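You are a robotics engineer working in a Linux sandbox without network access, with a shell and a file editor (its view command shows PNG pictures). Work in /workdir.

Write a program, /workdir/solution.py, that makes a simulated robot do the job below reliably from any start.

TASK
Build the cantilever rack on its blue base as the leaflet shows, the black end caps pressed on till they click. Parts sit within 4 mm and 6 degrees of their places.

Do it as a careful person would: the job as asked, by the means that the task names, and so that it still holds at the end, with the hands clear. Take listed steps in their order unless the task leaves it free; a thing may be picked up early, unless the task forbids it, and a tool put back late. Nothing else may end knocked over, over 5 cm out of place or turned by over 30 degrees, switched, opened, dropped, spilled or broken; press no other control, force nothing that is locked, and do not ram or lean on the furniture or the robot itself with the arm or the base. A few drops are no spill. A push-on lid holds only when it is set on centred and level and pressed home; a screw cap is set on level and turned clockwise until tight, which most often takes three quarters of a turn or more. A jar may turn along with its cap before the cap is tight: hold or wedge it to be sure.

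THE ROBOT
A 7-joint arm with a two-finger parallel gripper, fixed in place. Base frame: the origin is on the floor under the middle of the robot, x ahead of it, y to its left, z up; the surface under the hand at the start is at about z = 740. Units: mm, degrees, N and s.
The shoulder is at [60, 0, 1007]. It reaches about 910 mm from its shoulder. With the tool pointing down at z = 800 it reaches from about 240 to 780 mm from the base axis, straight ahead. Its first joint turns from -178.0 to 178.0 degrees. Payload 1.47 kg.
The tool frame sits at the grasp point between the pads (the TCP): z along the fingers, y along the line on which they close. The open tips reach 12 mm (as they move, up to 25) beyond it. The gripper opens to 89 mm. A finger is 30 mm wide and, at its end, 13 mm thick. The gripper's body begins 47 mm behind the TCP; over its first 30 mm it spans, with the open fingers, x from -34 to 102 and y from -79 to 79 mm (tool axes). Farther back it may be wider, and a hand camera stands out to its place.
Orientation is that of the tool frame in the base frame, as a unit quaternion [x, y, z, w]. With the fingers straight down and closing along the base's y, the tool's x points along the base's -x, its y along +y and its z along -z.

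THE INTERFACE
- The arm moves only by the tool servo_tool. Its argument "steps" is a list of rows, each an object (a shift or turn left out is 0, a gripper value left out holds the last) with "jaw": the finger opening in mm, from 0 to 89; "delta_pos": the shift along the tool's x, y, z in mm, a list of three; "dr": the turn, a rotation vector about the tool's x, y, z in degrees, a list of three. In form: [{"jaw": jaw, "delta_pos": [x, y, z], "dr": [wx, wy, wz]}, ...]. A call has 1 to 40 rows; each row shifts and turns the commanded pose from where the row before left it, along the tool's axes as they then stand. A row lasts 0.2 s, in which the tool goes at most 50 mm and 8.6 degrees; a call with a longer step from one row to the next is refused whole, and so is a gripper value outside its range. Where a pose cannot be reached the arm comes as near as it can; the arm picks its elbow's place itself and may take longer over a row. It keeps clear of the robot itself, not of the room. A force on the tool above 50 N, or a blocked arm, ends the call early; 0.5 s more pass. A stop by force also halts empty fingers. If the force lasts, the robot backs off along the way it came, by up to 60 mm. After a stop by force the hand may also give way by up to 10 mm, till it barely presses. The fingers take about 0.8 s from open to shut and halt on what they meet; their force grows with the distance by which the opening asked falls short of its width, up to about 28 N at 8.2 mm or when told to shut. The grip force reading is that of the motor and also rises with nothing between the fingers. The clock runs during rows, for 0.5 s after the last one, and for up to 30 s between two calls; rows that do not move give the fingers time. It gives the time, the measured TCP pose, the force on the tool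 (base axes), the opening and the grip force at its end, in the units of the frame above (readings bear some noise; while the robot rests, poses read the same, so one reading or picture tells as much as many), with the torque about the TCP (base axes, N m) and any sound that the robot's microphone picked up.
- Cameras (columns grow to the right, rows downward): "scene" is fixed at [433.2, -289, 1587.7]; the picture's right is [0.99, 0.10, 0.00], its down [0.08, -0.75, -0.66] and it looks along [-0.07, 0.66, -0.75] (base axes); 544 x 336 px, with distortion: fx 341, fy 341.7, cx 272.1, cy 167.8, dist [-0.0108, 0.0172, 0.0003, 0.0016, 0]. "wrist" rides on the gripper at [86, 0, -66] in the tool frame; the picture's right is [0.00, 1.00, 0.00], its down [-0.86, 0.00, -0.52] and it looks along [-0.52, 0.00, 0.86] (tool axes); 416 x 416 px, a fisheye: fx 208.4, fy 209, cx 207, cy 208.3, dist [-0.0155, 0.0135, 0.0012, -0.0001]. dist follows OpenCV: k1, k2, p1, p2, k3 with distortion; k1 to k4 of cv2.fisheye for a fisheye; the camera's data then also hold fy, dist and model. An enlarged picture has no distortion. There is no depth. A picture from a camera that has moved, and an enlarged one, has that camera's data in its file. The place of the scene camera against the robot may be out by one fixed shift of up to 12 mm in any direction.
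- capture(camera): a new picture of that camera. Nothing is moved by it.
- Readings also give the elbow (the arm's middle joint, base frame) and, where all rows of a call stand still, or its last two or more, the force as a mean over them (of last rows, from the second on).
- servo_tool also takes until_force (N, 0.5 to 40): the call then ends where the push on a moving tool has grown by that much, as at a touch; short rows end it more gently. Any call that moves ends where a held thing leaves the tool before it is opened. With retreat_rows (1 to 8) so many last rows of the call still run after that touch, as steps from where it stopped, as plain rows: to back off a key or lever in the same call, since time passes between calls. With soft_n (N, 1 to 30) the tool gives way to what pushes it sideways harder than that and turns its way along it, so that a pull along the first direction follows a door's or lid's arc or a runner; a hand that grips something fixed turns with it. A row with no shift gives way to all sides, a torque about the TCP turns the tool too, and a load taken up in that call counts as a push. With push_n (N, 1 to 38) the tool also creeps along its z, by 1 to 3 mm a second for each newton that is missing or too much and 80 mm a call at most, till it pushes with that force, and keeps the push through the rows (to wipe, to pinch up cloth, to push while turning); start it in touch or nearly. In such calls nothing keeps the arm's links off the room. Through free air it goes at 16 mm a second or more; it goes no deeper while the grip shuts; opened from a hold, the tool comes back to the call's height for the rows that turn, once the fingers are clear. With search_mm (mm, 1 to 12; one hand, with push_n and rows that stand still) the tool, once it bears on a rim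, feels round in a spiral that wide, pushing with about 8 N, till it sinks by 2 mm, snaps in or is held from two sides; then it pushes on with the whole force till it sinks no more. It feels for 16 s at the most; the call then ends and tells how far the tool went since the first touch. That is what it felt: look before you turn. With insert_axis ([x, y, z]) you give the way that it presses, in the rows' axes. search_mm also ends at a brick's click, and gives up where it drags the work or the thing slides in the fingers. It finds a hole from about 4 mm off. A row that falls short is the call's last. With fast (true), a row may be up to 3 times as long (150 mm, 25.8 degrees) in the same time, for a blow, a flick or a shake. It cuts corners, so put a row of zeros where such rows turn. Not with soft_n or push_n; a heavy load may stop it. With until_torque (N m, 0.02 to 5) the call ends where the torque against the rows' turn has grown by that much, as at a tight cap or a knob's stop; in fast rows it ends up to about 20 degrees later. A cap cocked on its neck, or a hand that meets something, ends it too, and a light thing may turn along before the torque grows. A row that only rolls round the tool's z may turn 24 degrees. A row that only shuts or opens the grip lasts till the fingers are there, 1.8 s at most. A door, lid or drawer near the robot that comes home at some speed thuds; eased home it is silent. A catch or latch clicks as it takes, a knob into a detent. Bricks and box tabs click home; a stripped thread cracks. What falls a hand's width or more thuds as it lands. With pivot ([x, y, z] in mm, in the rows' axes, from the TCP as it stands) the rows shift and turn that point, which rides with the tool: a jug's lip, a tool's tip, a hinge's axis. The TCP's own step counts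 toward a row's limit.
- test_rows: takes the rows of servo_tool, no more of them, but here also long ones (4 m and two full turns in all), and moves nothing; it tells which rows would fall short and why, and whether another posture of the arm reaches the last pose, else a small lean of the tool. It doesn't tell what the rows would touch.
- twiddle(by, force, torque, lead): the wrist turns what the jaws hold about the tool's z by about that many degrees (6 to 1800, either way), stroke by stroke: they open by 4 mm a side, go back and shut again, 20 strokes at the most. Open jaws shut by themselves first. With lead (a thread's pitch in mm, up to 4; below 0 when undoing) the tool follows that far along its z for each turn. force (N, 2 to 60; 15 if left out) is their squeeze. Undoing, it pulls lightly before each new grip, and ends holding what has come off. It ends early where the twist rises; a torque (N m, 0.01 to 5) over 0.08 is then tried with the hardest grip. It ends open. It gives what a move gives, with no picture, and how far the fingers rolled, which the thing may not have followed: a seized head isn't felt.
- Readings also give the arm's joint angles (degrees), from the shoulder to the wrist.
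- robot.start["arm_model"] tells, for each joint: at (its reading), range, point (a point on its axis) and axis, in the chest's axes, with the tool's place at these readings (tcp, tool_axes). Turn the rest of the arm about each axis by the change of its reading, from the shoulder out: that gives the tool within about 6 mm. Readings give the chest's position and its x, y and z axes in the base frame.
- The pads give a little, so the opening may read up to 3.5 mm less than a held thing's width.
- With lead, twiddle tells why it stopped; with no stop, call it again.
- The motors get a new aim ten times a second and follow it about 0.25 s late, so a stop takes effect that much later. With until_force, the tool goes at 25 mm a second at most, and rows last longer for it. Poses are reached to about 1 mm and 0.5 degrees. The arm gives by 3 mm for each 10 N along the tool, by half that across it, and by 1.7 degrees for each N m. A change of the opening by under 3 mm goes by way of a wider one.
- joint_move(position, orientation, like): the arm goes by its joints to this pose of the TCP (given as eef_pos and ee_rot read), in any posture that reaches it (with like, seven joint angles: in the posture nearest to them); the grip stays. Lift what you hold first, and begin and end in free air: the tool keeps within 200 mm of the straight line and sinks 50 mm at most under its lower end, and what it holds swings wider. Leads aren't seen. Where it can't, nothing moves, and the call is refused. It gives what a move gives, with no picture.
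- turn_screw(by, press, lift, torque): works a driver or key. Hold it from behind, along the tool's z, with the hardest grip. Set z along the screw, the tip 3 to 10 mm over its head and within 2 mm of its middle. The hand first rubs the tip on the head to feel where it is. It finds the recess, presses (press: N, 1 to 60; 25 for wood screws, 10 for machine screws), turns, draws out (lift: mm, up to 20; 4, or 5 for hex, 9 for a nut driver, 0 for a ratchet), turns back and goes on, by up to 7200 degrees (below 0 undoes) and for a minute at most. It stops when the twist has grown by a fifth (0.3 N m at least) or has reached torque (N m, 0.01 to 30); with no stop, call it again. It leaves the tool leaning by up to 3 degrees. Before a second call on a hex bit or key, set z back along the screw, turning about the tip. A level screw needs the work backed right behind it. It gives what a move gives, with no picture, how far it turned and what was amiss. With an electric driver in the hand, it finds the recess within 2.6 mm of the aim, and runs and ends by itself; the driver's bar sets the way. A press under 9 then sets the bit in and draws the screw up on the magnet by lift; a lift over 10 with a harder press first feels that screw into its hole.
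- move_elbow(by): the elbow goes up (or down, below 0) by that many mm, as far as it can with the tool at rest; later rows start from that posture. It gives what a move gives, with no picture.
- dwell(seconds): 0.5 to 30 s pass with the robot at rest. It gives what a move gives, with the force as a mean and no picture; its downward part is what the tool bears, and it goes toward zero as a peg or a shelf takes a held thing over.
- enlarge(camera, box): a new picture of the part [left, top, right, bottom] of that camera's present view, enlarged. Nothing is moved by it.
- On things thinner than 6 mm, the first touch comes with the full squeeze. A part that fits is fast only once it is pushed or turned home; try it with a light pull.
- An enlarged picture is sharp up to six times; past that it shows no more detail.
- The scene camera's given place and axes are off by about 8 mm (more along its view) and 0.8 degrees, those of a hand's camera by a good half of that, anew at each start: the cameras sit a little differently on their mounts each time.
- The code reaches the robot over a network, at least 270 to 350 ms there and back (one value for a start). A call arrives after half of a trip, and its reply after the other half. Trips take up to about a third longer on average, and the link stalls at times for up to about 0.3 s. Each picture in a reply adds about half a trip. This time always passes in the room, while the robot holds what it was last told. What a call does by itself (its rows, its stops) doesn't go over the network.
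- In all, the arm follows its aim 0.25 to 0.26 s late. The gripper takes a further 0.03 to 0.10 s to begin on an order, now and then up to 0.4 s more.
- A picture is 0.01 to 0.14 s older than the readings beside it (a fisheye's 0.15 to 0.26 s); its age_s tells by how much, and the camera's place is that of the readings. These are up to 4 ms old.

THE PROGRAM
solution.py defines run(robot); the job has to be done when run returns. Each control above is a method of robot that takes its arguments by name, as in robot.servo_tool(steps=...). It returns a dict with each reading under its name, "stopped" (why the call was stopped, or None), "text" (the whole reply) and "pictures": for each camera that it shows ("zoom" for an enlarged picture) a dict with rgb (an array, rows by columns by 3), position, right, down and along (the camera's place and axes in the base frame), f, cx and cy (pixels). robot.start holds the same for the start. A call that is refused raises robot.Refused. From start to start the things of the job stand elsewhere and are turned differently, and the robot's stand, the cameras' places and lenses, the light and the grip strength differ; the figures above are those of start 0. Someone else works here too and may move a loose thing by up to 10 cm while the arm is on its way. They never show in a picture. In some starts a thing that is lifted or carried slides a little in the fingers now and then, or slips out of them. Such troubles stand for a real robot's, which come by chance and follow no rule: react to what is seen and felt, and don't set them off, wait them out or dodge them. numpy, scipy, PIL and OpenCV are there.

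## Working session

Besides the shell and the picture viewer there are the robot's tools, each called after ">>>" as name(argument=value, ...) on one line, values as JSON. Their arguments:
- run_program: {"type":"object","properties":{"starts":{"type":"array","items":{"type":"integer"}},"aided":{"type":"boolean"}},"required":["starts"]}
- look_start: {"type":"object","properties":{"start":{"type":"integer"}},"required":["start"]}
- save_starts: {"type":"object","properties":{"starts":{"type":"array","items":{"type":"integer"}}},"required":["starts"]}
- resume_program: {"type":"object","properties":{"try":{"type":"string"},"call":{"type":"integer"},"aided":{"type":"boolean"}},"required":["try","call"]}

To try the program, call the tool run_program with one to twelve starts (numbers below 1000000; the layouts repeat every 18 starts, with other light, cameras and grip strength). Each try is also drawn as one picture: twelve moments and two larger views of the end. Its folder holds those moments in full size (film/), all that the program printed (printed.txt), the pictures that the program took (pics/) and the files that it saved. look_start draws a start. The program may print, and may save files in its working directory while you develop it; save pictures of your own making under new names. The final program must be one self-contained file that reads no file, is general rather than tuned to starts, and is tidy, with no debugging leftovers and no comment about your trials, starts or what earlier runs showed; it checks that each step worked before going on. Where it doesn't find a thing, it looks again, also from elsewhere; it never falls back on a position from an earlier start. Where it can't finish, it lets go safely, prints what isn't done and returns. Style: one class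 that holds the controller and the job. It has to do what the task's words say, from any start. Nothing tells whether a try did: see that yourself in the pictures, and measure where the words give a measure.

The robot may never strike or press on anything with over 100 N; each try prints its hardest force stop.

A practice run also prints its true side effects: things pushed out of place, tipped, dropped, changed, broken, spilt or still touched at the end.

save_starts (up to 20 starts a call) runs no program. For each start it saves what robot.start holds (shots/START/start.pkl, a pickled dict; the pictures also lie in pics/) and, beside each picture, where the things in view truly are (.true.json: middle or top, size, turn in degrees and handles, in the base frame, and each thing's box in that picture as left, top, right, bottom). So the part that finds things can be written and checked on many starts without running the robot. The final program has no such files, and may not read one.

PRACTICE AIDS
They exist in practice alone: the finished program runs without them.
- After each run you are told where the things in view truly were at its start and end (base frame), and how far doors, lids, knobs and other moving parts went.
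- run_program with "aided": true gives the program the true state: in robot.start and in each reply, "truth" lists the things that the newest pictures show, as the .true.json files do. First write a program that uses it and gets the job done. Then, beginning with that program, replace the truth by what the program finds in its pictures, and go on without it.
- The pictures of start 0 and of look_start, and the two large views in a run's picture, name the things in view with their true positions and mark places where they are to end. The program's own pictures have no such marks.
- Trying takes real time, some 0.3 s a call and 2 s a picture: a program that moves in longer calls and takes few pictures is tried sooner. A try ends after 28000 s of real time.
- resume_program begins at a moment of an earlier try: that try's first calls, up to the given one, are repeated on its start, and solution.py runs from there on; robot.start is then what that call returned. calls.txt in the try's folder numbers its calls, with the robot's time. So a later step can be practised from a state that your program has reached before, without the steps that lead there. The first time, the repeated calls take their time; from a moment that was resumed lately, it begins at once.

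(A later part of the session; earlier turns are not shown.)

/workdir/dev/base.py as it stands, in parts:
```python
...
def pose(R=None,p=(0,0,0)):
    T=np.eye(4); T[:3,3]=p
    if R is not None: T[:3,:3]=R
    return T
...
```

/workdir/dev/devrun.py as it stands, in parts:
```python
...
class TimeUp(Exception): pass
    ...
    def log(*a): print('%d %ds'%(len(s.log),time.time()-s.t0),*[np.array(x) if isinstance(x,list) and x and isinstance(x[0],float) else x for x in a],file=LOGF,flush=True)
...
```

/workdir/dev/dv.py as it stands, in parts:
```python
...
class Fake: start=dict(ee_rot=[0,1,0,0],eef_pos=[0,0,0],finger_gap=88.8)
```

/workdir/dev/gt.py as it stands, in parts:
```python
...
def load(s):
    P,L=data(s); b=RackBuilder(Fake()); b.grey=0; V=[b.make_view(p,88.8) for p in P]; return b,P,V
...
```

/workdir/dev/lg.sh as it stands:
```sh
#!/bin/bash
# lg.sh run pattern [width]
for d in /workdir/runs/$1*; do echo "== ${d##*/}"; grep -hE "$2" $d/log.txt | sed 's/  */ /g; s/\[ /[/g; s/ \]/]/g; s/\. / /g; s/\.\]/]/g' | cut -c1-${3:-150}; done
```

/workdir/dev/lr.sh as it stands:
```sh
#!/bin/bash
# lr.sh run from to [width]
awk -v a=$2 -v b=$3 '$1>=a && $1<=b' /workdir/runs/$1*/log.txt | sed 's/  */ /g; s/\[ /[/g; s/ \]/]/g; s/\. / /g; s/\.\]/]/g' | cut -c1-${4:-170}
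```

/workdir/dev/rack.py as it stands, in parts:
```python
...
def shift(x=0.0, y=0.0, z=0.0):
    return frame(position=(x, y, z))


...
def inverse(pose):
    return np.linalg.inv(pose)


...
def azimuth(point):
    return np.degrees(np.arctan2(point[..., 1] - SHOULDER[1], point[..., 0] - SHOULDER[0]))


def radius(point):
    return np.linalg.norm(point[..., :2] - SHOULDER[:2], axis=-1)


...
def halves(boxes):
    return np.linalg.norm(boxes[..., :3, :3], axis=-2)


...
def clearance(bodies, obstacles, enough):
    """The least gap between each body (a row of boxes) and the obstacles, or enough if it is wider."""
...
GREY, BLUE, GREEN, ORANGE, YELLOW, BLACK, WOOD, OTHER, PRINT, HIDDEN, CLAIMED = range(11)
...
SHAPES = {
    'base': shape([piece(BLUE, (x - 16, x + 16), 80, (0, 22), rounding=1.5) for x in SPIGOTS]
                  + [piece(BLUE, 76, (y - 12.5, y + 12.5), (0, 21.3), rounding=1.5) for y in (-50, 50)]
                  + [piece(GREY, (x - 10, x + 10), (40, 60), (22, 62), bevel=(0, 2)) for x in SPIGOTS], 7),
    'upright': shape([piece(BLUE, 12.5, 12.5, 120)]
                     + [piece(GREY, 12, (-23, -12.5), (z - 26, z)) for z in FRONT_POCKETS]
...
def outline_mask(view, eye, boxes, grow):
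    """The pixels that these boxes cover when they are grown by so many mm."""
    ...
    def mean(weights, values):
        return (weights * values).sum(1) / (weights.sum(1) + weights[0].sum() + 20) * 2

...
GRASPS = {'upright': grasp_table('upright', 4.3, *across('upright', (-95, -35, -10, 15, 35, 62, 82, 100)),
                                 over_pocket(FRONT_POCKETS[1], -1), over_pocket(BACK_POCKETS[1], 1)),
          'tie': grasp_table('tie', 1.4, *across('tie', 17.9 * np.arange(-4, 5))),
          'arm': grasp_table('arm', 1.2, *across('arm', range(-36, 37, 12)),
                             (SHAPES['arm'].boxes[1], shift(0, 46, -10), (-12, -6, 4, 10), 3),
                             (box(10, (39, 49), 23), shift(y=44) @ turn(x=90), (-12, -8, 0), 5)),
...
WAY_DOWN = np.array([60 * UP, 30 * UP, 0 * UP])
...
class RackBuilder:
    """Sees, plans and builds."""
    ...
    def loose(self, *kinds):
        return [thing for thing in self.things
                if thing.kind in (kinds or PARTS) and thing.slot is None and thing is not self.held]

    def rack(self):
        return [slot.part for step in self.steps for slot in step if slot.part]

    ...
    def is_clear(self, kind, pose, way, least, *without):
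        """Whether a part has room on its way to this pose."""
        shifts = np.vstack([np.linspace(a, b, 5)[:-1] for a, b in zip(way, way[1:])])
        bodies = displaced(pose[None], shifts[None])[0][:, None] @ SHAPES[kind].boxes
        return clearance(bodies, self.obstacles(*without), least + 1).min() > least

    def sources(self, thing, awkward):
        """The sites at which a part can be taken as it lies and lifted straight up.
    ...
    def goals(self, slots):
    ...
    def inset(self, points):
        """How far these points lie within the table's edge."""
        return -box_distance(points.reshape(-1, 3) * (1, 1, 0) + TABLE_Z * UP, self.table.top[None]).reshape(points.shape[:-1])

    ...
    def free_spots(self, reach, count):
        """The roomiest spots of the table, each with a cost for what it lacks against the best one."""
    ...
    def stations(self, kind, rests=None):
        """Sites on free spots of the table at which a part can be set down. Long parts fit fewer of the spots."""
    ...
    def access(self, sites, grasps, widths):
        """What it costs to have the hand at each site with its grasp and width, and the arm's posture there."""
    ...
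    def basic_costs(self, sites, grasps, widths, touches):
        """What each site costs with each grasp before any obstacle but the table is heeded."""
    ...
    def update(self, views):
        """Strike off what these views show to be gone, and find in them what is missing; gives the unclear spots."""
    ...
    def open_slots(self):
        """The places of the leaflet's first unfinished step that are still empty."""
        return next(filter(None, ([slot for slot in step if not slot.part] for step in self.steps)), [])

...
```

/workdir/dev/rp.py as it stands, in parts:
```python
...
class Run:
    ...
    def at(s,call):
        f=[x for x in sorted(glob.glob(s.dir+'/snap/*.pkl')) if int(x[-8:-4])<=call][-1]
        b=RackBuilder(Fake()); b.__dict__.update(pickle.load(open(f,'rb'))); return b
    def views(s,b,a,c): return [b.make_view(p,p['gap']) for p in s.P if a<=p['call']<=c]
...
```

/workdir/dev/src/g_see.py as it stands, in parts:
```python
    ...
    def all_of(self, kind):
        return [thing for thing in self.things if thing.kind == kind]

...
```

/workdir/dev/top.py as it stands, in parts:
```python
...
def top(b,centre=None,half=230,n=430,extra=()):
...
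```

```bash
cd /workdir/dev; ./lr.sh 025_start161 0 175 190 | head -30; echo ...; ./lr.sh 025_start161 404 430; echo ...; ./lr.sh 025_start161 673 730; ./lg.sh 025_start161 "STUCK|ODD|REFUSED|search|errand|UNSEAT|examine|inspect|SLID|END|plan|down|confirm" 130 | tail -n +91 | head -50; cat top.py | head -30
```

```text
91 94s mount [-5.6 -2.5 11.3 -0.1 -0.2 0.2] T[-0.3 0.8 0.4] tilt 0/0
100 170s search [342 -78 767] []
100 170s stock [] [('cap', array([438., -188., 750]), ''), ('cap', array([390., -156., 750]), '')]
100 177s errand upright [363.8 -35.7 773.1]
100 249s plan upright 1.8 [364 -36 773] [29 33 135] [-0.6 -0.7 0.2] [-46 -3 0 159 22 62 100] 
108 269s confirm upright [0 0.1 0.3 -0.1 -0.1 2.2] 0.48 [1 0.8] T[-0.4 0.3 0.2] tilt 98/98
121 287s search [393.7 -29.4 773.2] []
121 291s errand pin [437.9 35.4 759.6]
121 306s errand pin [329.4 -153.8 759.5]
121 332s errand cap [390.4 -156.5 749.6]
121 349s plan cap 0.9 [390 -156 750] [30 -7 27] [0 0.7 -0.7] [-32 34 -0 107 16 81 24] 
128 368s confirm cap [0.5 5.8 0.6 -0 -0 -0.9] 0.7 [1 0.9] 
128 376s plan cap 0.5 [387 -152 750] [29 -7 25] [0.2 0.7 -0.7] [-35 32 -0 112 23 78 21] 
137 390s confirm cap [0.1 -0 -0.1 0 0.1 -0.2] 0.7 [1 0.9] 
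150 406s search [371.2 -241.8 750.1] []
150 407s errand pin [342.7 -77.6 760]
150 425s errand upright [381.4 -32.1 773.1]
150 458s plan upright 3.4 [381 -32 773] [34 21 137] [-0.6 -0.7 0.2] [-44 0 0 158 27 59 111] 
159 477s confirm upright [0.3 -0.9 1 -127.7 -126.7 -0.1] 0.41 [0.8] T[-0.4 -0.5 -0.9] tilt 82/98
169 487s search [381.4 -32.1 773.1] []
169 488s errand cap [379.3 -157 749.9]
169 495s plan cap 0.9 [379 -157 750] [-17 -25 28] [-0.4 0.6 -0.7] [-38 34 -0 108 10 86 7] 
...
404 894s stock [] [('cap', array([438., -188., 750]), ''), ('cap', array([406., -127., 749]), '')]
404 898s plan upright 43.3 [407 -34 773] [0 20 -121] [-0 -0.9 0.5] [-2 28 0 105 -3 69 -3] 
412 908s confirm upright [0.2 0.6 -0.6 0.2 0.1 -1.5] 0.68 [0.9 0.7] T[0.1 0.2 0.6] tilt 98/98
414 910s trim 1 [0.4 0.6 -0.4] [-0.1 -0.2 0]
415 911s took [0.5 -0.6 0.2 -0.1 -0.2 0] 24.8 27.9
419 917s grip upright [-7.2 0.3 6.6 21] 0.52 1.08 0.38 T[-21.9 -0.6 -27.4] tilt 98/115 G[-73 1 106]
421 921s ODD {'heard': 'thud, thud'}
423 926s shares far [-2.4 0.1 2.7 21.5] 0.66 0.53 cov 0.99>0.99
423 926s grip upright SLID [-2.4 0.1 2.7 21.5] 0.43 0.59 0.53 T[4.2 -0.6 4.9] tilt 111/107 G[-71 1 106]
426 935s shares far [-1.1 0.1 -4.2 5.1] 0.76 0.47 cov 0.81>0.86
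426 935s grip upright [2.3 0.4 0.1 0.8] 0.48 0.76 0.43 T[-29.1 -0.1 -16.3] tilt 91/107 G[-37 0 127]
428 940s down [0.1 1.5 0.8 -0.4 0.2 -0.2] [-1.1 0.2 1.2]
430 943s errand cap [405.9 -127.3 749.5]
430 948s plan cap 4.3 [406 -127 749] [-30 6 27] [0.4 0.7 -0.6] [-38 34 -0 111 20 84 6] 
...
673 1251s shares far [-0.9 -0.2 1 0.3] 0.38 0.67 cov 0.99>0.99
673 1251s grip upright [-0.9 -0.3 0.9 0.2] 0.34 0.37 0.68 T[-0.2 -0.2 -0] tilt 0/0 G[8 0 47]
673 1251s plan upright 0.4 [501 265 882] [0 17 45] [-0 -0.5 -0.9] [24 37 -0 71 13 99 25] 
677 1263s shares far [5.3 -0.3 7.8 4] 0.32 0.33 cov 0.99>0.99
677 1263s grip upright [6 -0.7 6.8 3.3] -0.05 0.26 0.36 T[-3.5 0.4 -9.5] tilt 0/1 G[11 -0 57]
677 1263s bearer base [-0.1 0.4 0 0 -0 -0] 0.74 T[0.1 0.8 0.4] tilt 0/0
679 1271s trim 1 [0.4 0.1 -0.3] [0.1 0.1 0]
680 1275s in [-0.6 0.6 10.2 -0.1 0.3 -0] [0.5 -0.7 -2.9] stopped in row 11: 
681 1303s felt [-1.1 1.5 10.4 -0.5 -0.2 -0.2] [-1 -2.3 4] None 
685 1308s seated upright [0.3 -0.3 0.4 0.1 0.1 -0.1] 0.82 [0.9] T[0 0.2 0.7] tilt 0/0
685 1309s plan upright 10.3 [534 153 771] [-19 -5 -24] [1 0 0.3] [10 37 -0 95 15 68 42] 
692 1315s confirm upright [0.4 0.1 -0.8 0.8 0 -0.4] 0.68 [0.5 0.6] T[0.7 0.4 1.1] tilt 83/83
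702 1324s search [534.2 153 770.6] ['pin']
702 1325s plan upright 10.4 [534 153 770] [-19 -5 -24] [1 0 0.3] [10 36 -0 96 15 67 42] 
709 1331s confirm upright [-0.3 -0.1 -0.1 0.1 -0 0.1] 0.66 [0.5 0.6] T[0.7 0.5 0.8] tilt 82/83
712 1334s trim 2 [-0.5 -0.1 -0.5] [0.2 0 -0]
713 1335s took [-0.1 0.4 0.6 0.2 0 -0] 35.1 27.7
717 1341s grip upright [0.9 -0.1 -4.6 33.8] 0.59 0.69 0.41 T[-0.3 -0.5 -0.2] tilt 82/83 G[-18 6 25]
722 1350s grip upright [-0.3 -0.1 -0.3 0.3] 0.68 0.71 0.80 T[-0.3 -0.1 0] tilt 90/90 G[-18 5 25]
724 1354s down [0.3 -0.1 1.2 -0.3 -0.4 -0.1] [0.2 0 -2.7]
871 1497s errand pin [438.1 35.1 759.3]
871 1502s errand pin [329.6 -154.1 759.7]
871 1521s errand cap [431.7 -102.7 749.7]
871 1538s errand pin [342.2 -77.4 759.4]
871 1543s plan upright 10.8 [655 -294 752] [-16 -5 -28] [1 0 0] [-27 46 0 84 -1 50 0] 
879 1557s confirm upright [-0.3 0.8 -0 -0 0 1.7] 0.81 [0.9 1] T[0.4 1.3 0.7] tilt 90/90
891 1575s down [-0.5 1.7 0.6 0.3 -0 0.1] [-0.1 -0.9 -2.6]
1002 1680s search [354 -90 795] ['pin']
1011 1689s search [312 204 1006] ['pin']
1011 1691s errand pin [438.1 34.9 759.1]
1011 1697s errand pin [329.7 -154 759.9]
1011 1716s errand cap [432 -102.6 749.6]
1011 1729s errand pin [342.5 -77.5 759.6]
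1011 1735s plan upright 8.6 [654 -295 753] [-20 -5 -2] [0.9 0 -0.5] [-32 44 0 91 45 40 -100] 
1020 1751s confirm upright [0.2 -0.1 0.2 0 -0 -0.2] 0.73 [1 1] T[-0.4 -0 0.4] tilt 90/90
1034 1773s down [0.6 -0.2 0.3 -0 -0.1 -0.1] [0.4 -0.4 -3.7]
1145 1873s search [480 768 956] ['pin']
1154 1880s search [678 636 1016] ['pin']
1165 1889s search [318 -354 976] ['pin']
1174 1897s search [822 366 896] ['pin']
1174 1899s errand pin [437.8 34.9 758.9]
1174 1904s errand pin [329.6 -153.2 773.7]
1174 1919s errand cap [432 -102.7 749.6]
1174 1935s plan upright 3.0 [420 -312 860] [0 6 19] [-0 -0.7 -0.7] [-50 43 -0 74 17 105 22] 
1184 1953s confirm upright [-0.3 0.2 0.3 -0.1 -0.1 1.4] 0.75 [0.9 0.9] T[0.6 0.1 0.4] tilt 0/0
1197 1972s down [-0.2 -1.8 0.6 -0.1 -0.1 0.2] [0.7 0.7 -3.4]
1306 2084s search [348 -84 760] ['pin']
1315 2091s search [648 186 774] ['pin']
1325 2100s search [480 768 956] ['pin']
1334 2108s search [678 654 1006] ['pin']
1344 2119s search [300 -342 966] ['pin']
1344 2122s errand pin [438 35 758.8]
1344 2127s errand pin [329.6 -153.7 759.2]
1344 2151s errand cap [432.1 -102.6 749.5]
1344 2169s errand pin [342.3 -77.5 759.5]
1344 2174s plan upright 3.8 [418 -313 860] [0 7 -9] [-0 -0.9 -0.5] [-22 44 0 85 -37 100 -33] 
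1353 2191s confirm upright [0.3 -0.1 0.6 -0.1 -0 -1] 0.81 [1 0.9] T[0.3 -0.1 0.9] tilt 0/0
1367 2212s down [-1.5 0 0.4 -0 0 -0.2] [-0.2 -0.2 -4.6]
1369 2213s END ['upright']
from gt import *
def endstate(L,cls=RackBuilder):
    b=cls(Fake()); b.__dict__.update(pickle.load(open(f'/tmp/end{L}.pkl','rb'))); return b
def top(b,centre=None,half=230,n=430,extra=()):
    k=b.open_slots(); k=k[0].kind if k else None; T=b.loose(k)
    c=centre if centre is not None else T[0].pose[:3,3] if T else b.things[0].pose[:3,3]
    im=np.full((n,n,3),235,np.uint8); sc=n/2/half
    pix=lambda p:np.int32(np.c_[n/2+(p[:,0]-c[0])*sc,n/2-(p[:,1]-c[1])*sc])
    cv2.polylines(im,[pix(moved(b.table.top,CORNERS[[0,2,6,4]]))],True,(0,0,0))
    for r in (300,500,700,800): cv2.circle(im,tuple(pix(SHOULDER[None])[0].tolist()),int(r*sc),(200,200,255))
    B,C=b.scenery(); B=np.concatenate([B,[POLE,COLUMN]]); C=np.r_[C,OTHER,OTHER]
    for j in np.argsort(moved(B,CORNERS)[:,:,2].max(1)):
        h=cv2.convexHull(pix(moved(B[j],CORNERS))); cv2.fillConvexPoly(im,h,PAL[C[j]].tolist()); cv2.polylines(im,[h],True,(60,60,60))
    for t in T: cv2.circle(im,tuple(pix(t.pose[None,:3,3])[0].tolist()),int((SHAPES[t.kind].reach+5)*sc),(255,0,255)); print(t.kind,t.pose[:3,3].round(),t.pose[2,:3].round(2),'r',int(radius(t.pose[:3,3])))
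    for bx in extra: cv2.polylines(im,[cv2.convexHull(pix(moved(bx,CORNERS)))],True,(255,0,0))
    return im
if __name__=='__main__':
    I=[]
    for L in sys.argv[1:]:
        print('L',L,end=' '); im=top(endstate(L)); cv2.putText(im,L,(5,20),0,.7,(0,0,0),2); I.append(im)
    I+=[0*I[0]]*(-len(I)%3)
    cv2.imwrite('/tmp/m.png',np.vstack([np.hstack(I[k:k+3]) for k in range(0,len(I),3)])[...,::-1])
```

View /workdir/runs/025_start161/film.png

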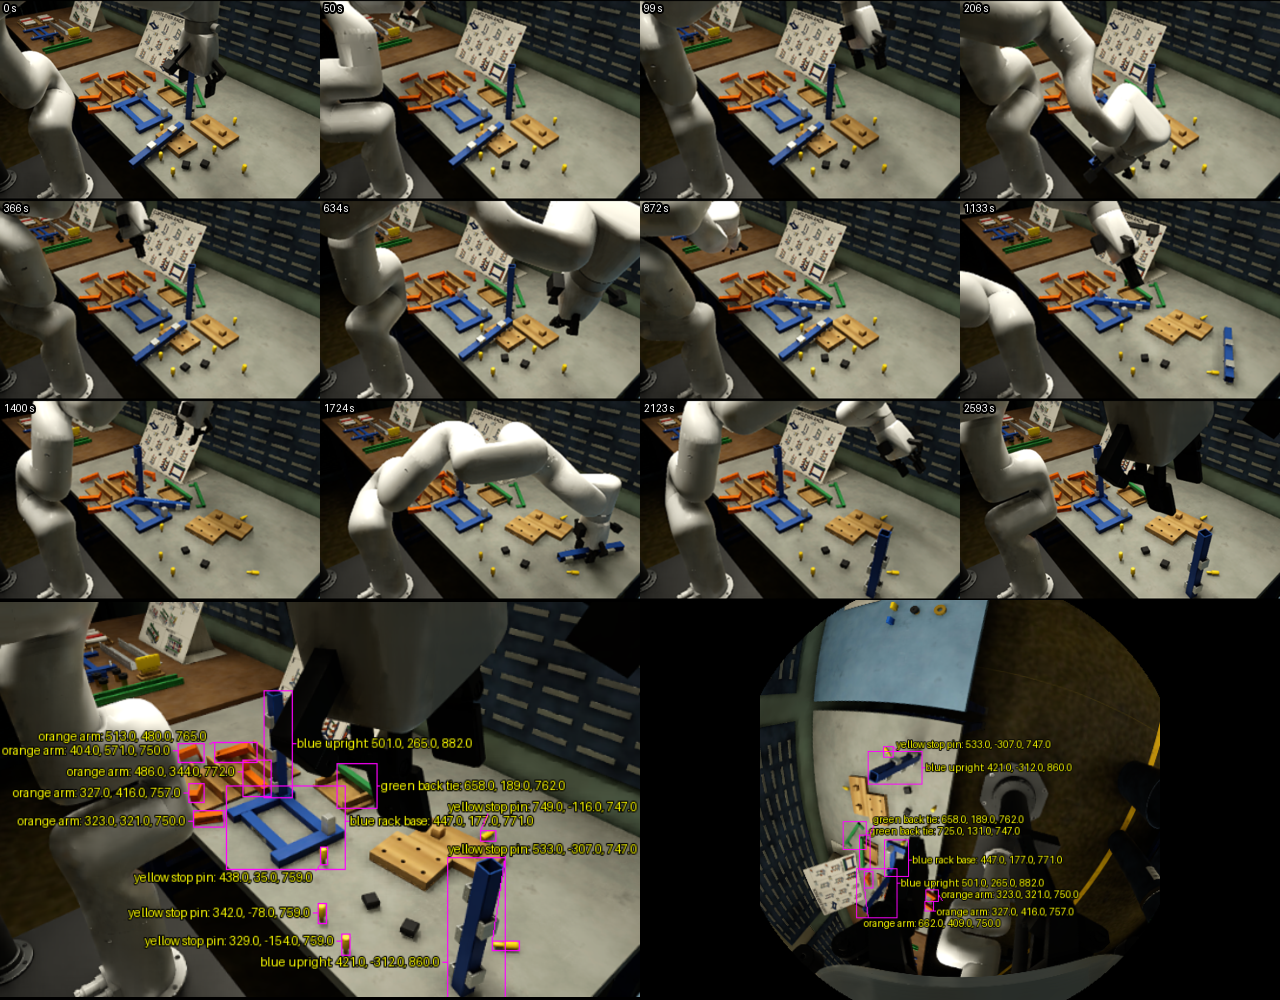

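```bash
cd /workdir/dev; export OMP_NUM_THREADS=1 OPENBLAS_NUM_THREADS=1; cat > t33.py <<'EOF'
from rp import *
from top import top
import sys
r=Run('025_start161'); b=r.at(100); rack.LOG=print
im1=top(b,np.array([480,0,0]),400,600)
t=min(b.loose('upright'),key=lambda t:t.pose[0,3])
print('clear',b.is_clear('upright',t.pose,WAY_DOWN,-3,t))
for o in b.things:
    if o is not t:
        g=[clearance((shift(z=z)@t.pose@SHAPES['upright'].boxes)[None],o.pose@SHAPES[o.kind].boxes,20)[0] for z in (0,8,15,30,60)]
        if min(g)<20: print(o.kind,o.pose[:3,3].round(),np.round(g,1))
print('stations',len(b.stations('upright')),b.free_spots(70,12))
grasps,widths,touches,q=GRASPS['upright']
s=b.sources(t,False); bc=b.basic_costs(s,grasps,widths,touches)[0]+q; ok=np.flatnonzero(np.isfinite(bc))
c,j=b.access(s*len(ok),grasps[ok],widths[ok]); print(len(grasps),len(ok),np.isfinite(c).sum())
for k in np.argsort(c+bc[ok])[:8]: print(c[k].round(1),bc[ok[k]].round(1),grasps[ok[k]][:3,3].round(),(t.pose@grasps[ok[k]])[:3,2].round(1),j[k].round())
b=r.at(1344)
im2=top(b,np.array([480,0,0]),400,600)
print([(t.kind,t.pose[:3,3].round(),t.stays) for t in b.things])
print(len(b.goals(b.open_slots())))
cv2.imwrite('/tmp/m.png',np.hstack([im1,im2])[...,::-1])
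EOF
python3 t33.py
```

```text
upright [364. -36. 773.] [ 0.    0.99 -0.14] r 305
upright [578.  32. 861.] [0. 0. 1.] r 519
clear False
leaflet [296.  28. 745.] [-32.7 -40.6 -47.5 -62.4 -90.6]
pin holder [440. -45. 740.] [-0.2  0.6  7.5 20.  20. ]
pin [343. -78. 760.] [19.4 19.3 19.3 19.3 20. ]
stations 332 [(array([ 420., -312.,  740.]), np.float64(0.0)), (array([ 636., -294.,  740.]), np.float64(0.5645902015087316)), (array([ 726., -240.,  740.]), np.float64(1.3450644323570344)), (array([ 546., -240.,  740.]), np.float64(1.8421173437917466)), (array([780., -42., 740.]), np.float64(2.0087172469185433)), (array([ 798., -150.,  740.]), np.float64(2.254398511196834)), (array([ 528., -348.,  740.]), np.float64(2.4107299575455863)), (array([834.,  48., 740.]), np.float64(3.003265219239303)), (array([780., 336., 740.]), np.float64(3.0864104873787364)), (array([564., 606., 740.]), np.float64(3.363526998340022)), (array([ 348., -384.,  740.]), np.float64(3.4268056514171485)), (array([ 834., -258.,  740.]), np.float64(3.723942664728706))]
903 280 0
inf 32.1 [   0.    0. -120.] [-1.  -0.1 -0.1] [0. 0. 0. 0. 0. 0. 0.]
inf 29.1 [ 0. 26. -5.] [ 0.9  0.1 -0.4] [0. 0. 0. 0. 0. 0. 0.]
inf 28.8 [ 0. 26. 20.] [ 0.9  0.1 -0.4] [0. 0. 0. 0. 0. 0. 0.]
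inf 28.4 [ 0. 17. 45.] [ 0.9  0.1 -0.4] [0. 0. 0. 0. 0. 0. 0.]
inf 30.5 [ 0. 26. 45.] [ 0.9  0.1 -0.4] [0. 0. 0. 0. 0. 0. 0.]
inf 29.3 [ 0. 17. 65.] [ 0.9  0.1 -0.4] [0. 0. 0. 0. 0. 0. 0.]
inf 31.9 [ 0. 26. 65.] [ 0.9  0.1 -0.4] [0. 0. 0. 0. 0. 0. 0.]
inf 30.5 [ 0. 17. 92.] [ 0.9  0.1 -0.4] [0. 0. 0. 0. 0. 0. 0.]
upright [ 418. -313.  860.] [-0.  0.  1.] r 475
[('leaflet', array([296.,  28., 745.]), False), ('base', array([447., 178., 740.]), False), ('arm holder', array([472., 417., 740.]), False), ('upright holder', array([591., -93., 740.]), False), ('tie holder', array([633., 192., 740.]), False), ('upright', array([501., 265., 882.]), True), ('pin holder', array([ 662., -118.,  740.]), False), ('upright', array([ 418., -313.,  860.]), False), ('tie', array([658., 189., 762.]), False), ('tie', array([726., 131., 747.]), False), ('arm', array([513., 480., 765.]), False), ('arm', array([405., 572., 751.]), False), ('arm', array([661., 409., 751.]), False), ('arm', array([323., 321., 750.]), False), ('arm', array([486., 345., 772.]), False), ('arm', array([327., 417., 758.]), False), ('pin', array([ 533., -307.,  748.]), False), ('pin', array([ 749., -115.,  748.]), False), ('pin', array([438.,  35., 759.]), True), ('pin', array([ 330., -154.,  759.]), True), ('cap', array([ 432., -103.,  750.]), True), ('cap', array([ 438., -189.,  750.]), False), ('pin', array([342., -78., 759.]), True)]
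0
```

View /tmp/m.png

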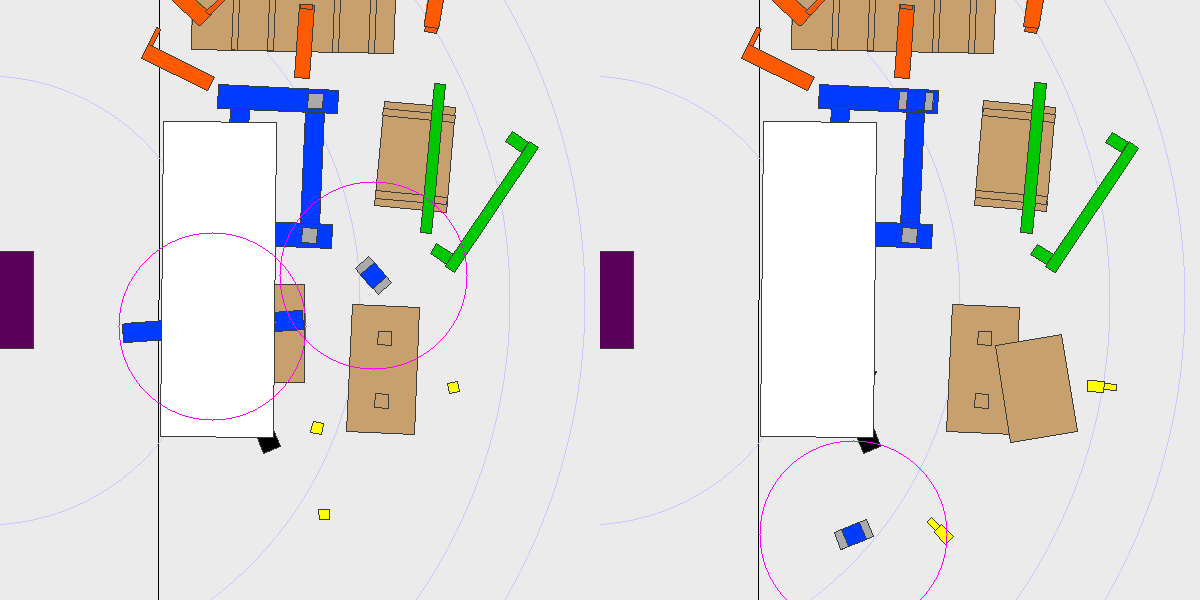

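```bash
cd /workdir/dev; cat src/g_see.py | sed -n 1,215p
```

```text
    # ------------------------------------------------------------ seeing

    def add(self, kind, pose):
        self.things.append(Record(kind=kind, pose=pose, slot=None, tries=0, judged=False, stays=False, unsure=False))
        return self.things[-1]

    def all_of(self, kind):
        return [thing for thing in self.things if thing.kind == kind]

    def scenery(self, *without):
        """The boxes of all known things but these, and their colours."""
        things = [thing for thing in self.things if thing not in without]
        return (np.concatenate([np.zeros((0, 4, 4))] + [t.pose @ SHAPES[t.kind].boxes for t in things]),
                np.concatenate([np.zeros(0, int)] + [SHAPES[t.kind].colours for t in things]))

    def make_view(self, picture, gap):
        axes = np.array([picture['right'], picture['down'], picture['along']]).T
        tool = frame(Rotation.from_matrix(axes).as_matrix(), picture['position']) @ inverse(CAMERA)
        rgb = picture['rgb']
        if not self.greys:
            self.greys.append(table_colour(rgb[:len(rgb) * 3 // 5], np.array([150, 147, 137]), 0.2))
        grey = table_colour(rgb, np.median(self.greys, axis=0), 0.07) if picture['f'] > 130 else self.greys[0]
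        self.greys.append(grey)
        return Record(
            tool=tool, f=picture['f'], centre=np.array([picture['cx'], picture['cy']]),
            tone=((rgb / grey) ** 1.6).astype(np.float32), label=colour_labels(rgb, grey),
            hand=tool @ np.concatenate([fingers(gap), HAND[[0, 2]]]))

    def best_views(self, views, points, count):
        """The views that show the most of these points, and the most sharply."""
        merits = []
        for view in views:
            eye = view.tool @ self.mount
            pixels, depth = project(view, eye, points)
            shown = (labels_at(view.label, pixels) != HIDDEN) & np.isinf(ray_hits(eye[:3, 3], points, view.hand)).all(1)
            merits.append(shown.mean() * np.sqrt(view.f / depth.mean()))
        return [views[k] for k in np.argsort(merits)[::-1][:count] if merits[k] > 0]

    def sights(self, views, kind, pose, *without, count=6):
        """The best views of a thing, each with its camera's pose and the other boxes that lie in line with it."""
        boxes, colours = self.scenery(*without)
        result = []
        for view in self.best_views(views, moved(pose, SHAPES[kind].inside[:12]), count):
            eye = view.tool @ self.mount
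            every = np.concatenate([boxes, view.hand])
            line = eye[:3, 3] + np.linspace(0.1, 1.2, 12)[:, None] * (pose[:3, 3] - eye[:3, 3])
            near = box_distance(line, every).min(0) < SHAPES[kind].reach + 45
            result.append((view, eye, every[near], np.r_[colours, [BLACK] * len(view.hand)][near]))
        return result

    @staticmethod
    def edge_evidence(kind, pose, sights, reach):
        """Rows for the thing's pose and the camera's mount, offsets, weights, scales, and the share that fits."""
        local = inverse(pose)
        table, fitting, total = [np.zeros((0, 15))], 0, 0
        for view, eye, boxes, colours in sights:
            eye = local @ eye
            points, out, offset, found, grain, clear = match_edges(SHAPES[kind], eye, view, reach, (local @ boxes, colours))
            fitting += clear @ (found & (np.abs(offset) < 0.5 + 0.7 * grain))
            total += clear.sum()
            points, out, offset, grain, clear = (array[found] for array in (points, out, offset, grain, clear))
            seen = (points - eye[:3, 3]) @ eye[:3, :3]
            weight = clear ** 2 * min(1, 25 / max(len(points), 1)) / ((0.4 * grain) ** 2 + (0.001 * seen[:, 2]) ** 2 + 0.02)
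            table.append(np.c_[edge_rows(points, out), -edge_rows(seen, out @ eye[:3, :3]), offset, weight,
                               np.maximum(reach / 5, 0.15 + 0.4 * grain)])
        return np.vstack(table), fitting / (total + 5)

    def fit(self, kind, pose, sights, reaches, holds):
        """The pose nearby at which the thing's outline meets the edges in the pictures, and how well it does."""
        start, share = pose, 0
        for reach in reaches:
            table, share = self.edge_evidence(kind, pose, sights, reach)
            pose = stepped(pose, robust_step(table[:, :6], *table[:, 12:].T, holds, difference(start, pose)))
        return pose, share

    @staticmethod
    def coverage(kind, pose, sights, labels=None):
        """For each view: the thing's visible area, the part with its colour, and the sum of its votes."""
        local = inverse(pose)
        return np.array([match_faces(SHAPES[kind], local @ eye, view, labels[view] if labels else view.label,
                                     (local @ boxes, colours))
                         for view, eye, boxes, colours in sights]).reshape(-1, 3)

    def calibrate(self, pose, views, reaches):
        """Fit the camera's place on the hand together with the base's pose, and give that pose."""
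        holds = block_diag(FLAT, firmness((5, 5, 9, 0.5, 0.5, 0.5)))
        for reach in reaches:
            sights = self.sights(views, 'base', pose, *self.all_of('base'), count=12)
            table = self.edge_evidence('base', pose, sights, reach)[0]
            drift = np.r_[difference(levelled(pose), pose), difference(CAMERA, self.mount)]
            step = robust_step(table[:, :12], *table[:, 12:].T, holds, drift)
            self.mount, pose = stepped(self.mount, step[6:]), stepped(pose, step[:6])
        return pose

    def unclaimed(self, views, colour, *without):
        """Each view's labels without the hand and the leaflet, and without what known things of this colour explain."""
        boxes, colours = self.scenery(*without)
        labels = {}
        for view in views:
            eye = view.tool @ self.mount
            label = labels[view] = view.label.copy()
            known = boxes if colour == BLACK else boxes[colours == colour]
            label[(label == colour) & outline_mask(view, eye, known, 2.5)] = CLAIMED
            for leaflet in self.all_of('leaflet'):
                label[outline_mask(view, eye, leaflet.pose @ LEAFLET_TILES, 2.5)] = CLAIMED
            label[outline_mask(view, eye, view.hand, 2)] = HIDDEN
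        return labels

    def likelihood(self, views, labels, votes, corner, pitch, size):
        """The mean vote of the views at each point of a grid."""
        table = np.float32(np.c_[votes, np.arange(CLAIMED + 1) != HIDDEN])
        total = np.zeros((*size, 2), np.float32)
        for view in views:
            total += spread_over(view, view.tool @ self.mount, table[labels[view]], corner, pitch, size)
        return total[..., 0] / np.maximum(total[..., 1], 2)

    def over_table(self, heights):
        """The corner, pitch and size of the grid that lies at these evenly spaced heights over the table's cells."""
        return (self.table.cells[0, 0] + heights[0] * UP, (CELL, CELL, heights[-1] - heights[len(heights) - 2]),
                (*self.table.within.shape, len(heights)))

    def sweep(self, volume, samples, weights, headings):
        """The few poses flat on the table at which weighted samples meet the most in a volume over its cells."""
        padded = np.pad(np.moveaxis(volume, 2, 0), ((0, 0), (60, 60), (60, 60))).astype(np.float32)
        rows, columns = self.table.within.shape
        scores = np.zeros((len(headings), rows, columns), np.float32)
        for score, heading in zip(scores, headings):
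            for (i, j, k), weight in zip(np.rint(moved(turn(z=heading), samples) / CELL).astype(int), weights):
                score += np.float32(weight) * padded[k, 60 + i:60 + i + rows, 60 + j:60 + j + columns]
        scores *= self.table.within
        poses = []
        while len(poses) < 3 and scores.max() > 0:
            k, i, j = np.unravel_index(scores.argmax(), scores.shape)
            poses.append(shift(*self.table.cells[i, j]) @ turn(z=headings[k]))
            scores[np.abs(headings - headings[k]) < 20, max(i - 3, 0):i + 4, max(j - 3, 0):j + 4] = 0
        return poses

    def find_leaflet(self, views):
        """The leaflet stands where all views agree on its print."""
        total = squares = count = 0
        for view in views:
            light = np.log(view.tone.mean(2) + 0.05)
            ink = cv2.GaussianBlur(light, (0, 0), view.f / 130) - cv2.GaussianBlur(light, (0, 0), view.f / 40)
            ink = np.tanh(12 * ink) * (cv2.blur(np.float32(view.label == GREY), (9, 9)) > 0.3)
            ink[outline_mask(view, view.tool @ self.mount, view.hand, 6)] = 0
            seen = spread_over(view, view.tool @ self.mount, ink, *self.over_table(CELL * np.arange(46)))
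            total, squares, count = total + seen, squares + seen ** 2, count + (seen != 0)
        face = SHAPES['leaflet'].face[SHAPES['leaflet'].normal[:, 2] > 0.5]
        face = moved(LEAFLET_LEAN, face[face[:, 1] > 25])
        headings = np.arange(-60, 60, 1.5) + azimuth(self.table.top[:3, 3]) - 90
        poses = self.sweep((total ** 2 - squares) / np.maximum(count, 3), face, np.ones(len(face)), headings)
        self.things = [thing for thing in self.things if thing.kind != 'leaflet']
        if poses:
            self.add('leaflet', poses[0] @ inverse(LEAFLET_PRINT) @ LEAFLET_LEAN)

    def flat_poses(self, views, labels, kind):
        """The likeliest poses of the base or of a holder."""
        form = SHAPES[kind]
        spread = np.arange(-160, 161, 9.0)
        samples = np.array(list(product(spread, spread, [form.boxes[0, 2, 3]])))
        outside = box_distance(samples, form.boxes).min(1)
        inner, ring = outside < 0, (outside > 4) & (outside < 14)
        volume = self.likelihood(views, labels, VOTES[form.colours[0]], *self.over_table([1.7 * samples[0, 2]]))
        weights = inner / inner.sum() - 0.6 * ring / ring.sum()
        poses = self.sweep(volume, samples[inner | ring] * (1, 1, 0), weights[inner | ring], np.arange(0, 180, 5))
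        return [pose @ turn(z=half) for pose in poses for half in (0, 180)]

    def find_holders(self, views):
        """Find the wooden holders that aren't known yet, the clearest first, since they look much alike."""
        while True:
            labels = self.unclaimed(views, WOOD)
            fits = [(self.appraise(kind, pose, self.sights(views, kind, pose), labels, (10, 10, 5, 3, 2)), kind)
                    for kind in HOLDERS if not self.all_of(kind) for pose in self.flat_poses(views, labels, kind)]
            fits = [(fit.score * fit.share, fit.pose, kind) for fit, kind in fits if fit.sound]
            if not fits:
                return
            _, pose, kind = max(fits, key=lambda fit: fit[0])
            self.add(kind, pose)

    def place_base(self, views):
        """Find the base, and by it the camera's true place on the hand."""
        labels = self.unclaimed(views, BLUE)
        trials = []
        for pose in self.flat_poses(views, labels, 'base')[:2]:
            self.mount = CAMERA
            pose = self.calibrate(pose, views, (16, 12, 8, 5, 3))
            trials.append((self.appraise('base', pose, self.sights(views, 'base', pose), labels, (2,)), self.mount))
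        best, self.mount = max(trials, key=lambda trial: trial[0].score, default=(None, CAMERA))
        return best and best.sound and self.add('base', best.pose)

    def plausibility(self, kind, pose, *without):
        """Less for a part that is sunk into other things, and less if they don't bear it up."""
        if kind not in PARTS:
            return 1.0
        form = SHAPES[kind]
        solid = np.concatenate([self.scenery(*without)[0], GROUND[None]])
        solid = solid[box_distance(pose[None, :3, 3], solid)[0] < form.reach + 5]
        if len(solid) == 0:
            return 0.5
        points = moved(pose, np.vstack([form.edge, form.face]))
        distance = box_distance(points, solid).min(1)
        touching = (points[distance < 3.5] - moved(pose, form.centre[None]))[:, :2].astype(np.float32)
        borne = len(touching) > 2 and cv2.pointPolygonTest(cv2.convexHull(touching), (0.0, 0.0), True) > -3
        return 0.95 ** max(-distance.min() - 2, 0) * (1 if borne else 0.75)

    def appraise(self, kind, pose, sights, labels, reaches, *without):
        """Fit the thing from this pose on, and tell how well the views bear it out."""
        form = SHAPES[kind]
        pose, share = self.fit(kind, pose, sights, reaches, leeway(kind, pose))
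        area, right, gain = self.coverage(kind, pose, sights, labels).T
        showing = ((right > 0.4 * area) & (right > 0.03 * form.area.sum())).sum()
        score = gain.sum() * (0.1 + share) * self.plausibility(kind, pose, *without)
        if kind == 'cap' and pose[2, 2] < 0.9:
            score *= 0.7
        sound = share > 0.35 and showing >= 2 and gain.sum() > 0.3 * area.sum()
```

```bash
cd /workdir/dev; export OMP_NUM_THREADS=1 OPENBLAS_NUM_THREADS=1; sed -n 216,345p src/g_see.py; cat > t34.py <<'EOF'
from rp import *
import sys
for d in sorted(glob.glob('/workdir/runs/02[1-9]_*')):
    try:
        b=RackBuilder(Fake()); b.__dict__.update(pickle.load(open(sorted(glob.glob(d+'/snap/*.pkl'))[0],'rb')))
        l=b.all_of('leaflet')[0].pose; t=b.table.top; loc=inverse(t@np.diag(np.r_[1/halves(t),1]))@l
        print(d[-12:],int(d[-3:])%18,l[:2,3].round(),'r %d'%radius(l[:3,3]),'az %d'%azimuth(l[:3,3]),'face %d'%(np.degrees(np.arctan2(l[1,1],l[0,1]))-azimuth(l[:3,3])),'inset %d'%b.inset(l[None,:3,3])[0],'base d %d'%np.linalg.norm(b.all_of('base')[0].pose[:2,3]-l[:2,3]), halves(t)[:2].round())
    except Exception as e: print(d,e)
EOF
python3 t34.py
```

```text
        sound &= moved(pose, form.vertices)[:, 2].min() > TABLE_Z - 6
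        DEBUG(kind, pose[:3, 3], pose[2, :3], round(share, 2), showing, round(gain.sum() / (area.sum() + 1), 2), self.plausibility(kind, pose, *without), int(score))
        return SimpleNamespace(pose=pose, share=share, score=score, sound=sound)

    def best_variant(self, kind, pose, sights, labels, *without):
        """The best fit among the poses in which the part's main piece fills the same space."""
        spine, _, variants = SPINES[kind]
        poses = [pose @ spine @ variant @ inverse(spine) for variant in variants]
        if kind == 'cap':
            poses += [shift(x, y) @ pose for pose in poses if pose[2, 2] > 0.9 for x, y in 1.2 * CORNERS[::2, :2]]
        if kind == 'cap' or (kind == 'upright' and abs(pose[2, 2]) > 0.98):
            poses = [self.lowered(kind, pose, *without) for pose in poses]
        odds = [self.plausibility(kind, pose, *without) for pose in poses]
        fits = [self.appraise(kind, pose, sights, labels, (4, 3, 2), *without)
                for pose, chance in zip(poses, odds) if chance > 0.5 * max(odds)]
        return max(fits, key=lambda fit: fit.score)

    def lowered(self, kind, pose, *without):
        """The pose moved up or down till the thing rests on the table or on a holder."""
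        boxes, colours = self.scenery(*without)
        rises = TABLE_Z - moved(pose, SHAPES[kind].vertices)[:, 2].min() + np.arange(0, 40, 2.0)
        poses = np.array([shift(z=rise) @ pose for rise in rises])
        return poses[(clearance(poses[:, None] @ SHAPES[kind].boxes, boxes[colours == WOOD], 0) > -1.5).argmax()]

    def rough_poses(self, kind, seed, views, labels):
        """A few poses near the seed in which the part lies within what all views show of its colour."""
        form = SHAPES[kind]
        pitch = np.clip(form.reach / 20, 2.5, 6)
        spine, leans, _ = SPINES[kind]
        room = form.reach + 10
        low = np.r_[seed[:2] - 2 * room, max(TABLE_Z - 1.5 * pitch, seed[2] - 2 * form.reach - 10)]
        size = np.ceil(np.array([4 * room, 4 * room, 2 * form.reach + 50]) / pitch).astype(int) + 3
        volume = self.likelihood(views, labels, VOTES[form.colours[0]], low, (pitch,) * 3, size)
        volume[:, :, [0, 1, -1]] = -1
        inside = moved(inverse(spine) @ form.boxes[0], np.random.default_rng(0).uniform(-0.9, 0.9, (60, 3)))
        turns = [turn(z=yaw) @ turn(y=lean) for lean in leans
                 for yaw in np.arange(0, 360 if 0 < lean < 90 else 180, np.clip(500 / form.reach, 5, 20))
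                 if lean or yaw < 1]
        anchors = np.argwhere(volume > 0.35)
        anchors = anchors[np.linalg.norm(low[:2] + pitch * anchors[:, :2] - seed[:2], axis=1) < room]
        if len(anchors) == 0:
            return []
        anchors = anchors[::len(anchors) // 2000 + 1]
        padded = np.pad(volume, ((0, 0), (0, 0), (30, 30)), constant_values=-1).copy()
        strides = np.array(padded.strides) // padded.itemsize
        cells = np.rint(moved(np.array(turns), inside) / pitch).astype(int) @ strides
        scores = np.array([padded.take(((anchors + (0, 0, 30)) @ strides)[:, None] + row).mean(1) for row in cells])
        poses = []
        axes = np.array(turns)[:, :3, 2]
        while len(poses) < 4 and scores.max() > 0.15:
            k, a = np.unravel_index(scores.argmax(), scores.shape)
            poses.append(shift(*low + pitch * anchors[a]) @ turns[k])
            alike = np.abs(axes @ axes[k]) > np.cos(2 * pitch / form.reach + 0.05)
            scores[np.ix_(alike, np.linalg.norm(anchors - anchors[a], axis=1) < 3.5)] = 0
        return [pose @ turn(x=flip) @ turn(z=roll) @ inverse(spine) for pose in poses for flip in (0, 180)
                for roll in {'pin': [0], 'cap': range(0, 90, 15)}.get(kind, range(0, 360, 30))]

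    def recognise(self, kind, seed, views, labels):
        """Try to account for what is seen at the seed as a part of this kind."""
        form, (spine, _, variants) = SHAPES[kind], SPINES[kind]
        near = self.best_views(views, seed + min(form.reach / 2, 20) * CORNERS, 6)
        poses = self.rough_poses(kind, seed, near, labels)
        if not poses:
            return False
        first = np.clip(form.reach / 6, 4, 10)
        sights = self.sights(views, kind, poses[0])
        for slide in (True, False):
            gains = [self.coverage(kind, pose, sights[:4], labels)[:, 2].sum() for pose in poses]
            fits = [self.appraise(kind, poses[k], sights, labels, (first, first, first / 2, 3))
                    for k in np.argsort(gains)[::-1][:5 if slide else 3]]
            best = max(fits, key=lambda fit: fit.score)
            if not slide or form.reach < 100:
                break
            poses = [best.pose @ spine @ shift(z=z) @ variant @ inverse(spine)
                     for z in range(-72, 73, 8) for variant in variants]
        if best.share > 0.2:
            best = self.best_variant(kind, best.pose, self.sights(views, kind, best.pose), labels)
        return best.sound and self.add(kind, best.pose)

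    def find(self, views, kind, heights):
        """Look at these heights for the parts of this kind that aren't known yet; gives the spots that stay unclear."""
        form = SHAPES[kind]
        spot = np.sort(halves(form.boxes[0]))[1]
        points = self.table.cells[:, :, None] + UP * heights[:, None]
        untried = (self.table.inset > (5 if kind == 'cap' else -20)) & (radius(self.table.cells) < 900)
        unclear, odds = [], None
        for place in self.rejected:
            if sum(np.linalg.norm(other - place) < 10 for other in self.rejected) > 1:
                untried &= np.linalg.norm(self.table.cells[..., :2] - place[:2], axis=2) > 25
        while len(unclear) < 5 and len(self.all_of(kind)) < form.count:
            if odds is None:
                labels = self.unclaimed(views, form.colours[0])
                odds = self.likelihood(views, labels, VOTES[form.colours[0]], *self.over_table(heights))
                odds = np.maximum(odds, 0)
                odds = cv2.GaussianBlur(odds, (0, 0), spot / 10) - 1.5 * cv2.GaussianBlur(odds, (0, 0), 6)
            best = np.unravel_index((odds * untried[..., None]).argmax(), odds.shape)
            if odds[best] < 0.1 or not untried[best[:2]]:
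                break
            if self.recognise(kind, points[best], views, labels):
                odds = None
            else:
                untried &= np.linalg.norm(points[:, :, 0, :2] - points[best][:2], axis=2) > 2 * spot + 10
                unclear.append(points[best])
        return unclear

    def map_table(self, views):
        """Find the grey work table among its neighbours, as a grid of cells that are on it."""
        steps = np.arange(-1320, 1321, CELL)
        cells = np.stack(np.meshgrid(steps + SHOULDER[0], steps, [TABLE_Z], indexing='ij'), -1)[:, :, 0]
        votes = self.likelihood(views, self.unclaimed(views, GREY), TABLE_VOTES, cells[0, 0], (CELL,) * 3,
                                (*cells.shape[:2], 1))[..., 0]
        middle = (len(steps) // 2,) * 2
        trials = []
        for heading in np.arange(0, 360, 1.5):
            turned = cv2.warpAffine(votes, cv2.getRotationMatrix2D(middle, -heading, 1), votes.shape)
            score = cv2.blur(turned, tuple(np.int32(2 * halves(TABLE)[1::-1] / CELL).tolist()))
            near = (np.abs(steps[:, None]) < 500) & (steps > 400) & (steps < 900)
            i, j = np.unravel_index(np.where(near, score, -1).argmax(), score.shape)
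            trials.append((score[i, j], heading, steps[i], steps[j]))
        _, heading, x, y = max(trials)
        top = shift(SHOULDER[0]) @ turn(z=heading) @ shift(x, y) @ TABLE
        inset = -box_distance(cells.reshape(-1, 3), top[None]).reshape(votes.shape)
        j, i, columns, rows = cv2.boundingRect(np.uint8(inset > -20))
        crop = np.s_[i:i + rows, j:j + columns]
        self.table = SimpleNamespace(cells=cells[crop], inset=inset[crop], within=inset[crop] > -20, top=top)

021_start149 5 [122. 656.] r 659 az 84 face 2 inset 287 base d 358 [600. 350.]
021_start150 6 [391. 705.] r 778 az 64 face -22 inset 217 base d 434 [600. 350.]
021_start152 8 [763. 514.] r 870 az 36 face -29 inset 277 base d 385 [600. 350.]
021_start153 9 [319. 675.] r 722 az 69 face -25 inset 290 base d 394 [600. 350.]
022_start146 2 [312. 746.] r 787 az 71 face -26 inset 291 base d 372 [600. 350.]
022_start147 3 [-94. 720.] r 736 az 102 face -2 inset 271 base d 352 [600. 350.]
022_start156 12 [-124.  638.] r 663 az 106 face -15 inset 283 base d 416 [600. 350.]
022_start158 14 [361. 717.] r 777 az 67 face -25 inset 230 base d 411 [600. 350.]
023_start151 7 [669. 622.] r 870 az 45 face -48 inset 275 base d 404 [600. 350.]
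023_start155 11 [602.   4.] r 541 az 0 face 2 inset 288 base d 372 [600. 350.]
023_start167 5 [128. 657.] r 660 az 84 face 1 inset 287 base d 356 [600. 350.]
023_start168 6 [373. 735.] r 798 az 66 face -26 inset 209 base d 462 [600. 350.]
024_start145 1 [428. 717.] r 805 az 62 face -25 inset 230 base d 407 [600. 350.]
024_start148 4 [-58. 668.] r 678 az 100 face -12 inset 254 base d 408 [600. 350.]
024_start157 13 [ 32. 649.] r 649 az 92 face 1 inset 294 base d 341 [600. 350.]
024_start159 15 [626.  16.] r 566 az 1 face 0 inset 264 base d 397 [600. 350.]
025_start160 16 [-118.  680.] r 702 az 104 face -15 inset 257 base d 386 [600. 350.]
025_start161 17 [296.  28.] r 237 az 6 face -7 inset 4 base d 212 [600. 350.]
025_start162 0 [259. 795.] r 819 az 75 face -37 inset 246 base d 419 [600. 350.]
025_start166 4 [-52. 674.] r 683 az 99 face -11 inset 260 base d 408 [600. 350.]
025_start172 10 [413. 691.] r 776 az 62 face -8 inset 259 base d 386 [600. 350.]
025_start174 12 [-130.  645.] r 671 az 106 face -19 inset 278 base d 425 [600. 350.]
025_start176 14 [-30. 446.] r 455 az 101 face -54 inset 2 base d 388 [600. 350.]
025_start186 6 [391. 711.] r 784 az 65 face -25 inset 213 base d 441 [600. 350.]
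```

```bash
cd /workdir/dev; export OMP_NUM_THREADS=1 OPENBLAS_NUM_THREADS=1; cat > t35.py <<'EOF'
from rp import *
import sys
I=[]
for n in sys.argv[1:]:
    r=Run(n); b=r.at(110); b.greys=[]
    V=r.views(b,0,80); W=[(p,v) for p,v in zip(r.P,V)]
    print(n,[(p['call'],int(p['f'])) for p,v in W][:12])
    for p,v in W[:3]:
        light=np.log(v.tone.mean(2)+0.05)
        ink=cv2.GaussianBlur(light,(0,0),v.f/130)-cv2.GaussianBlur(light,(0,0),v.f/40)
        ink=np.tanh(12*ink)*(cv2.blur(np.float32(v.label==GREY),(9,9))>0.3)
        ink[outline_mask(v,v.tool@b.mount,v.hand,6)]=0
        I.append(np.vstack([cv2.resize(p['rgb'],(400,400)),cv2.resize(np.uint8(np.repeat(128+127*ink[...,None],3,2)),(400,400))]))
cv2.imwrite('/tmp/m.png',np.hstack(I)[...,::-1])
EOF
python3 t35.py 025_start161
```

```text
025_start161 [(5, 97), (8, 97), (11, 97), (14, 295), (17, 293), (20, 355), (23, 293), (26, 292), (29, 355), (32, 356), (35, 355), (39, 355)]
```

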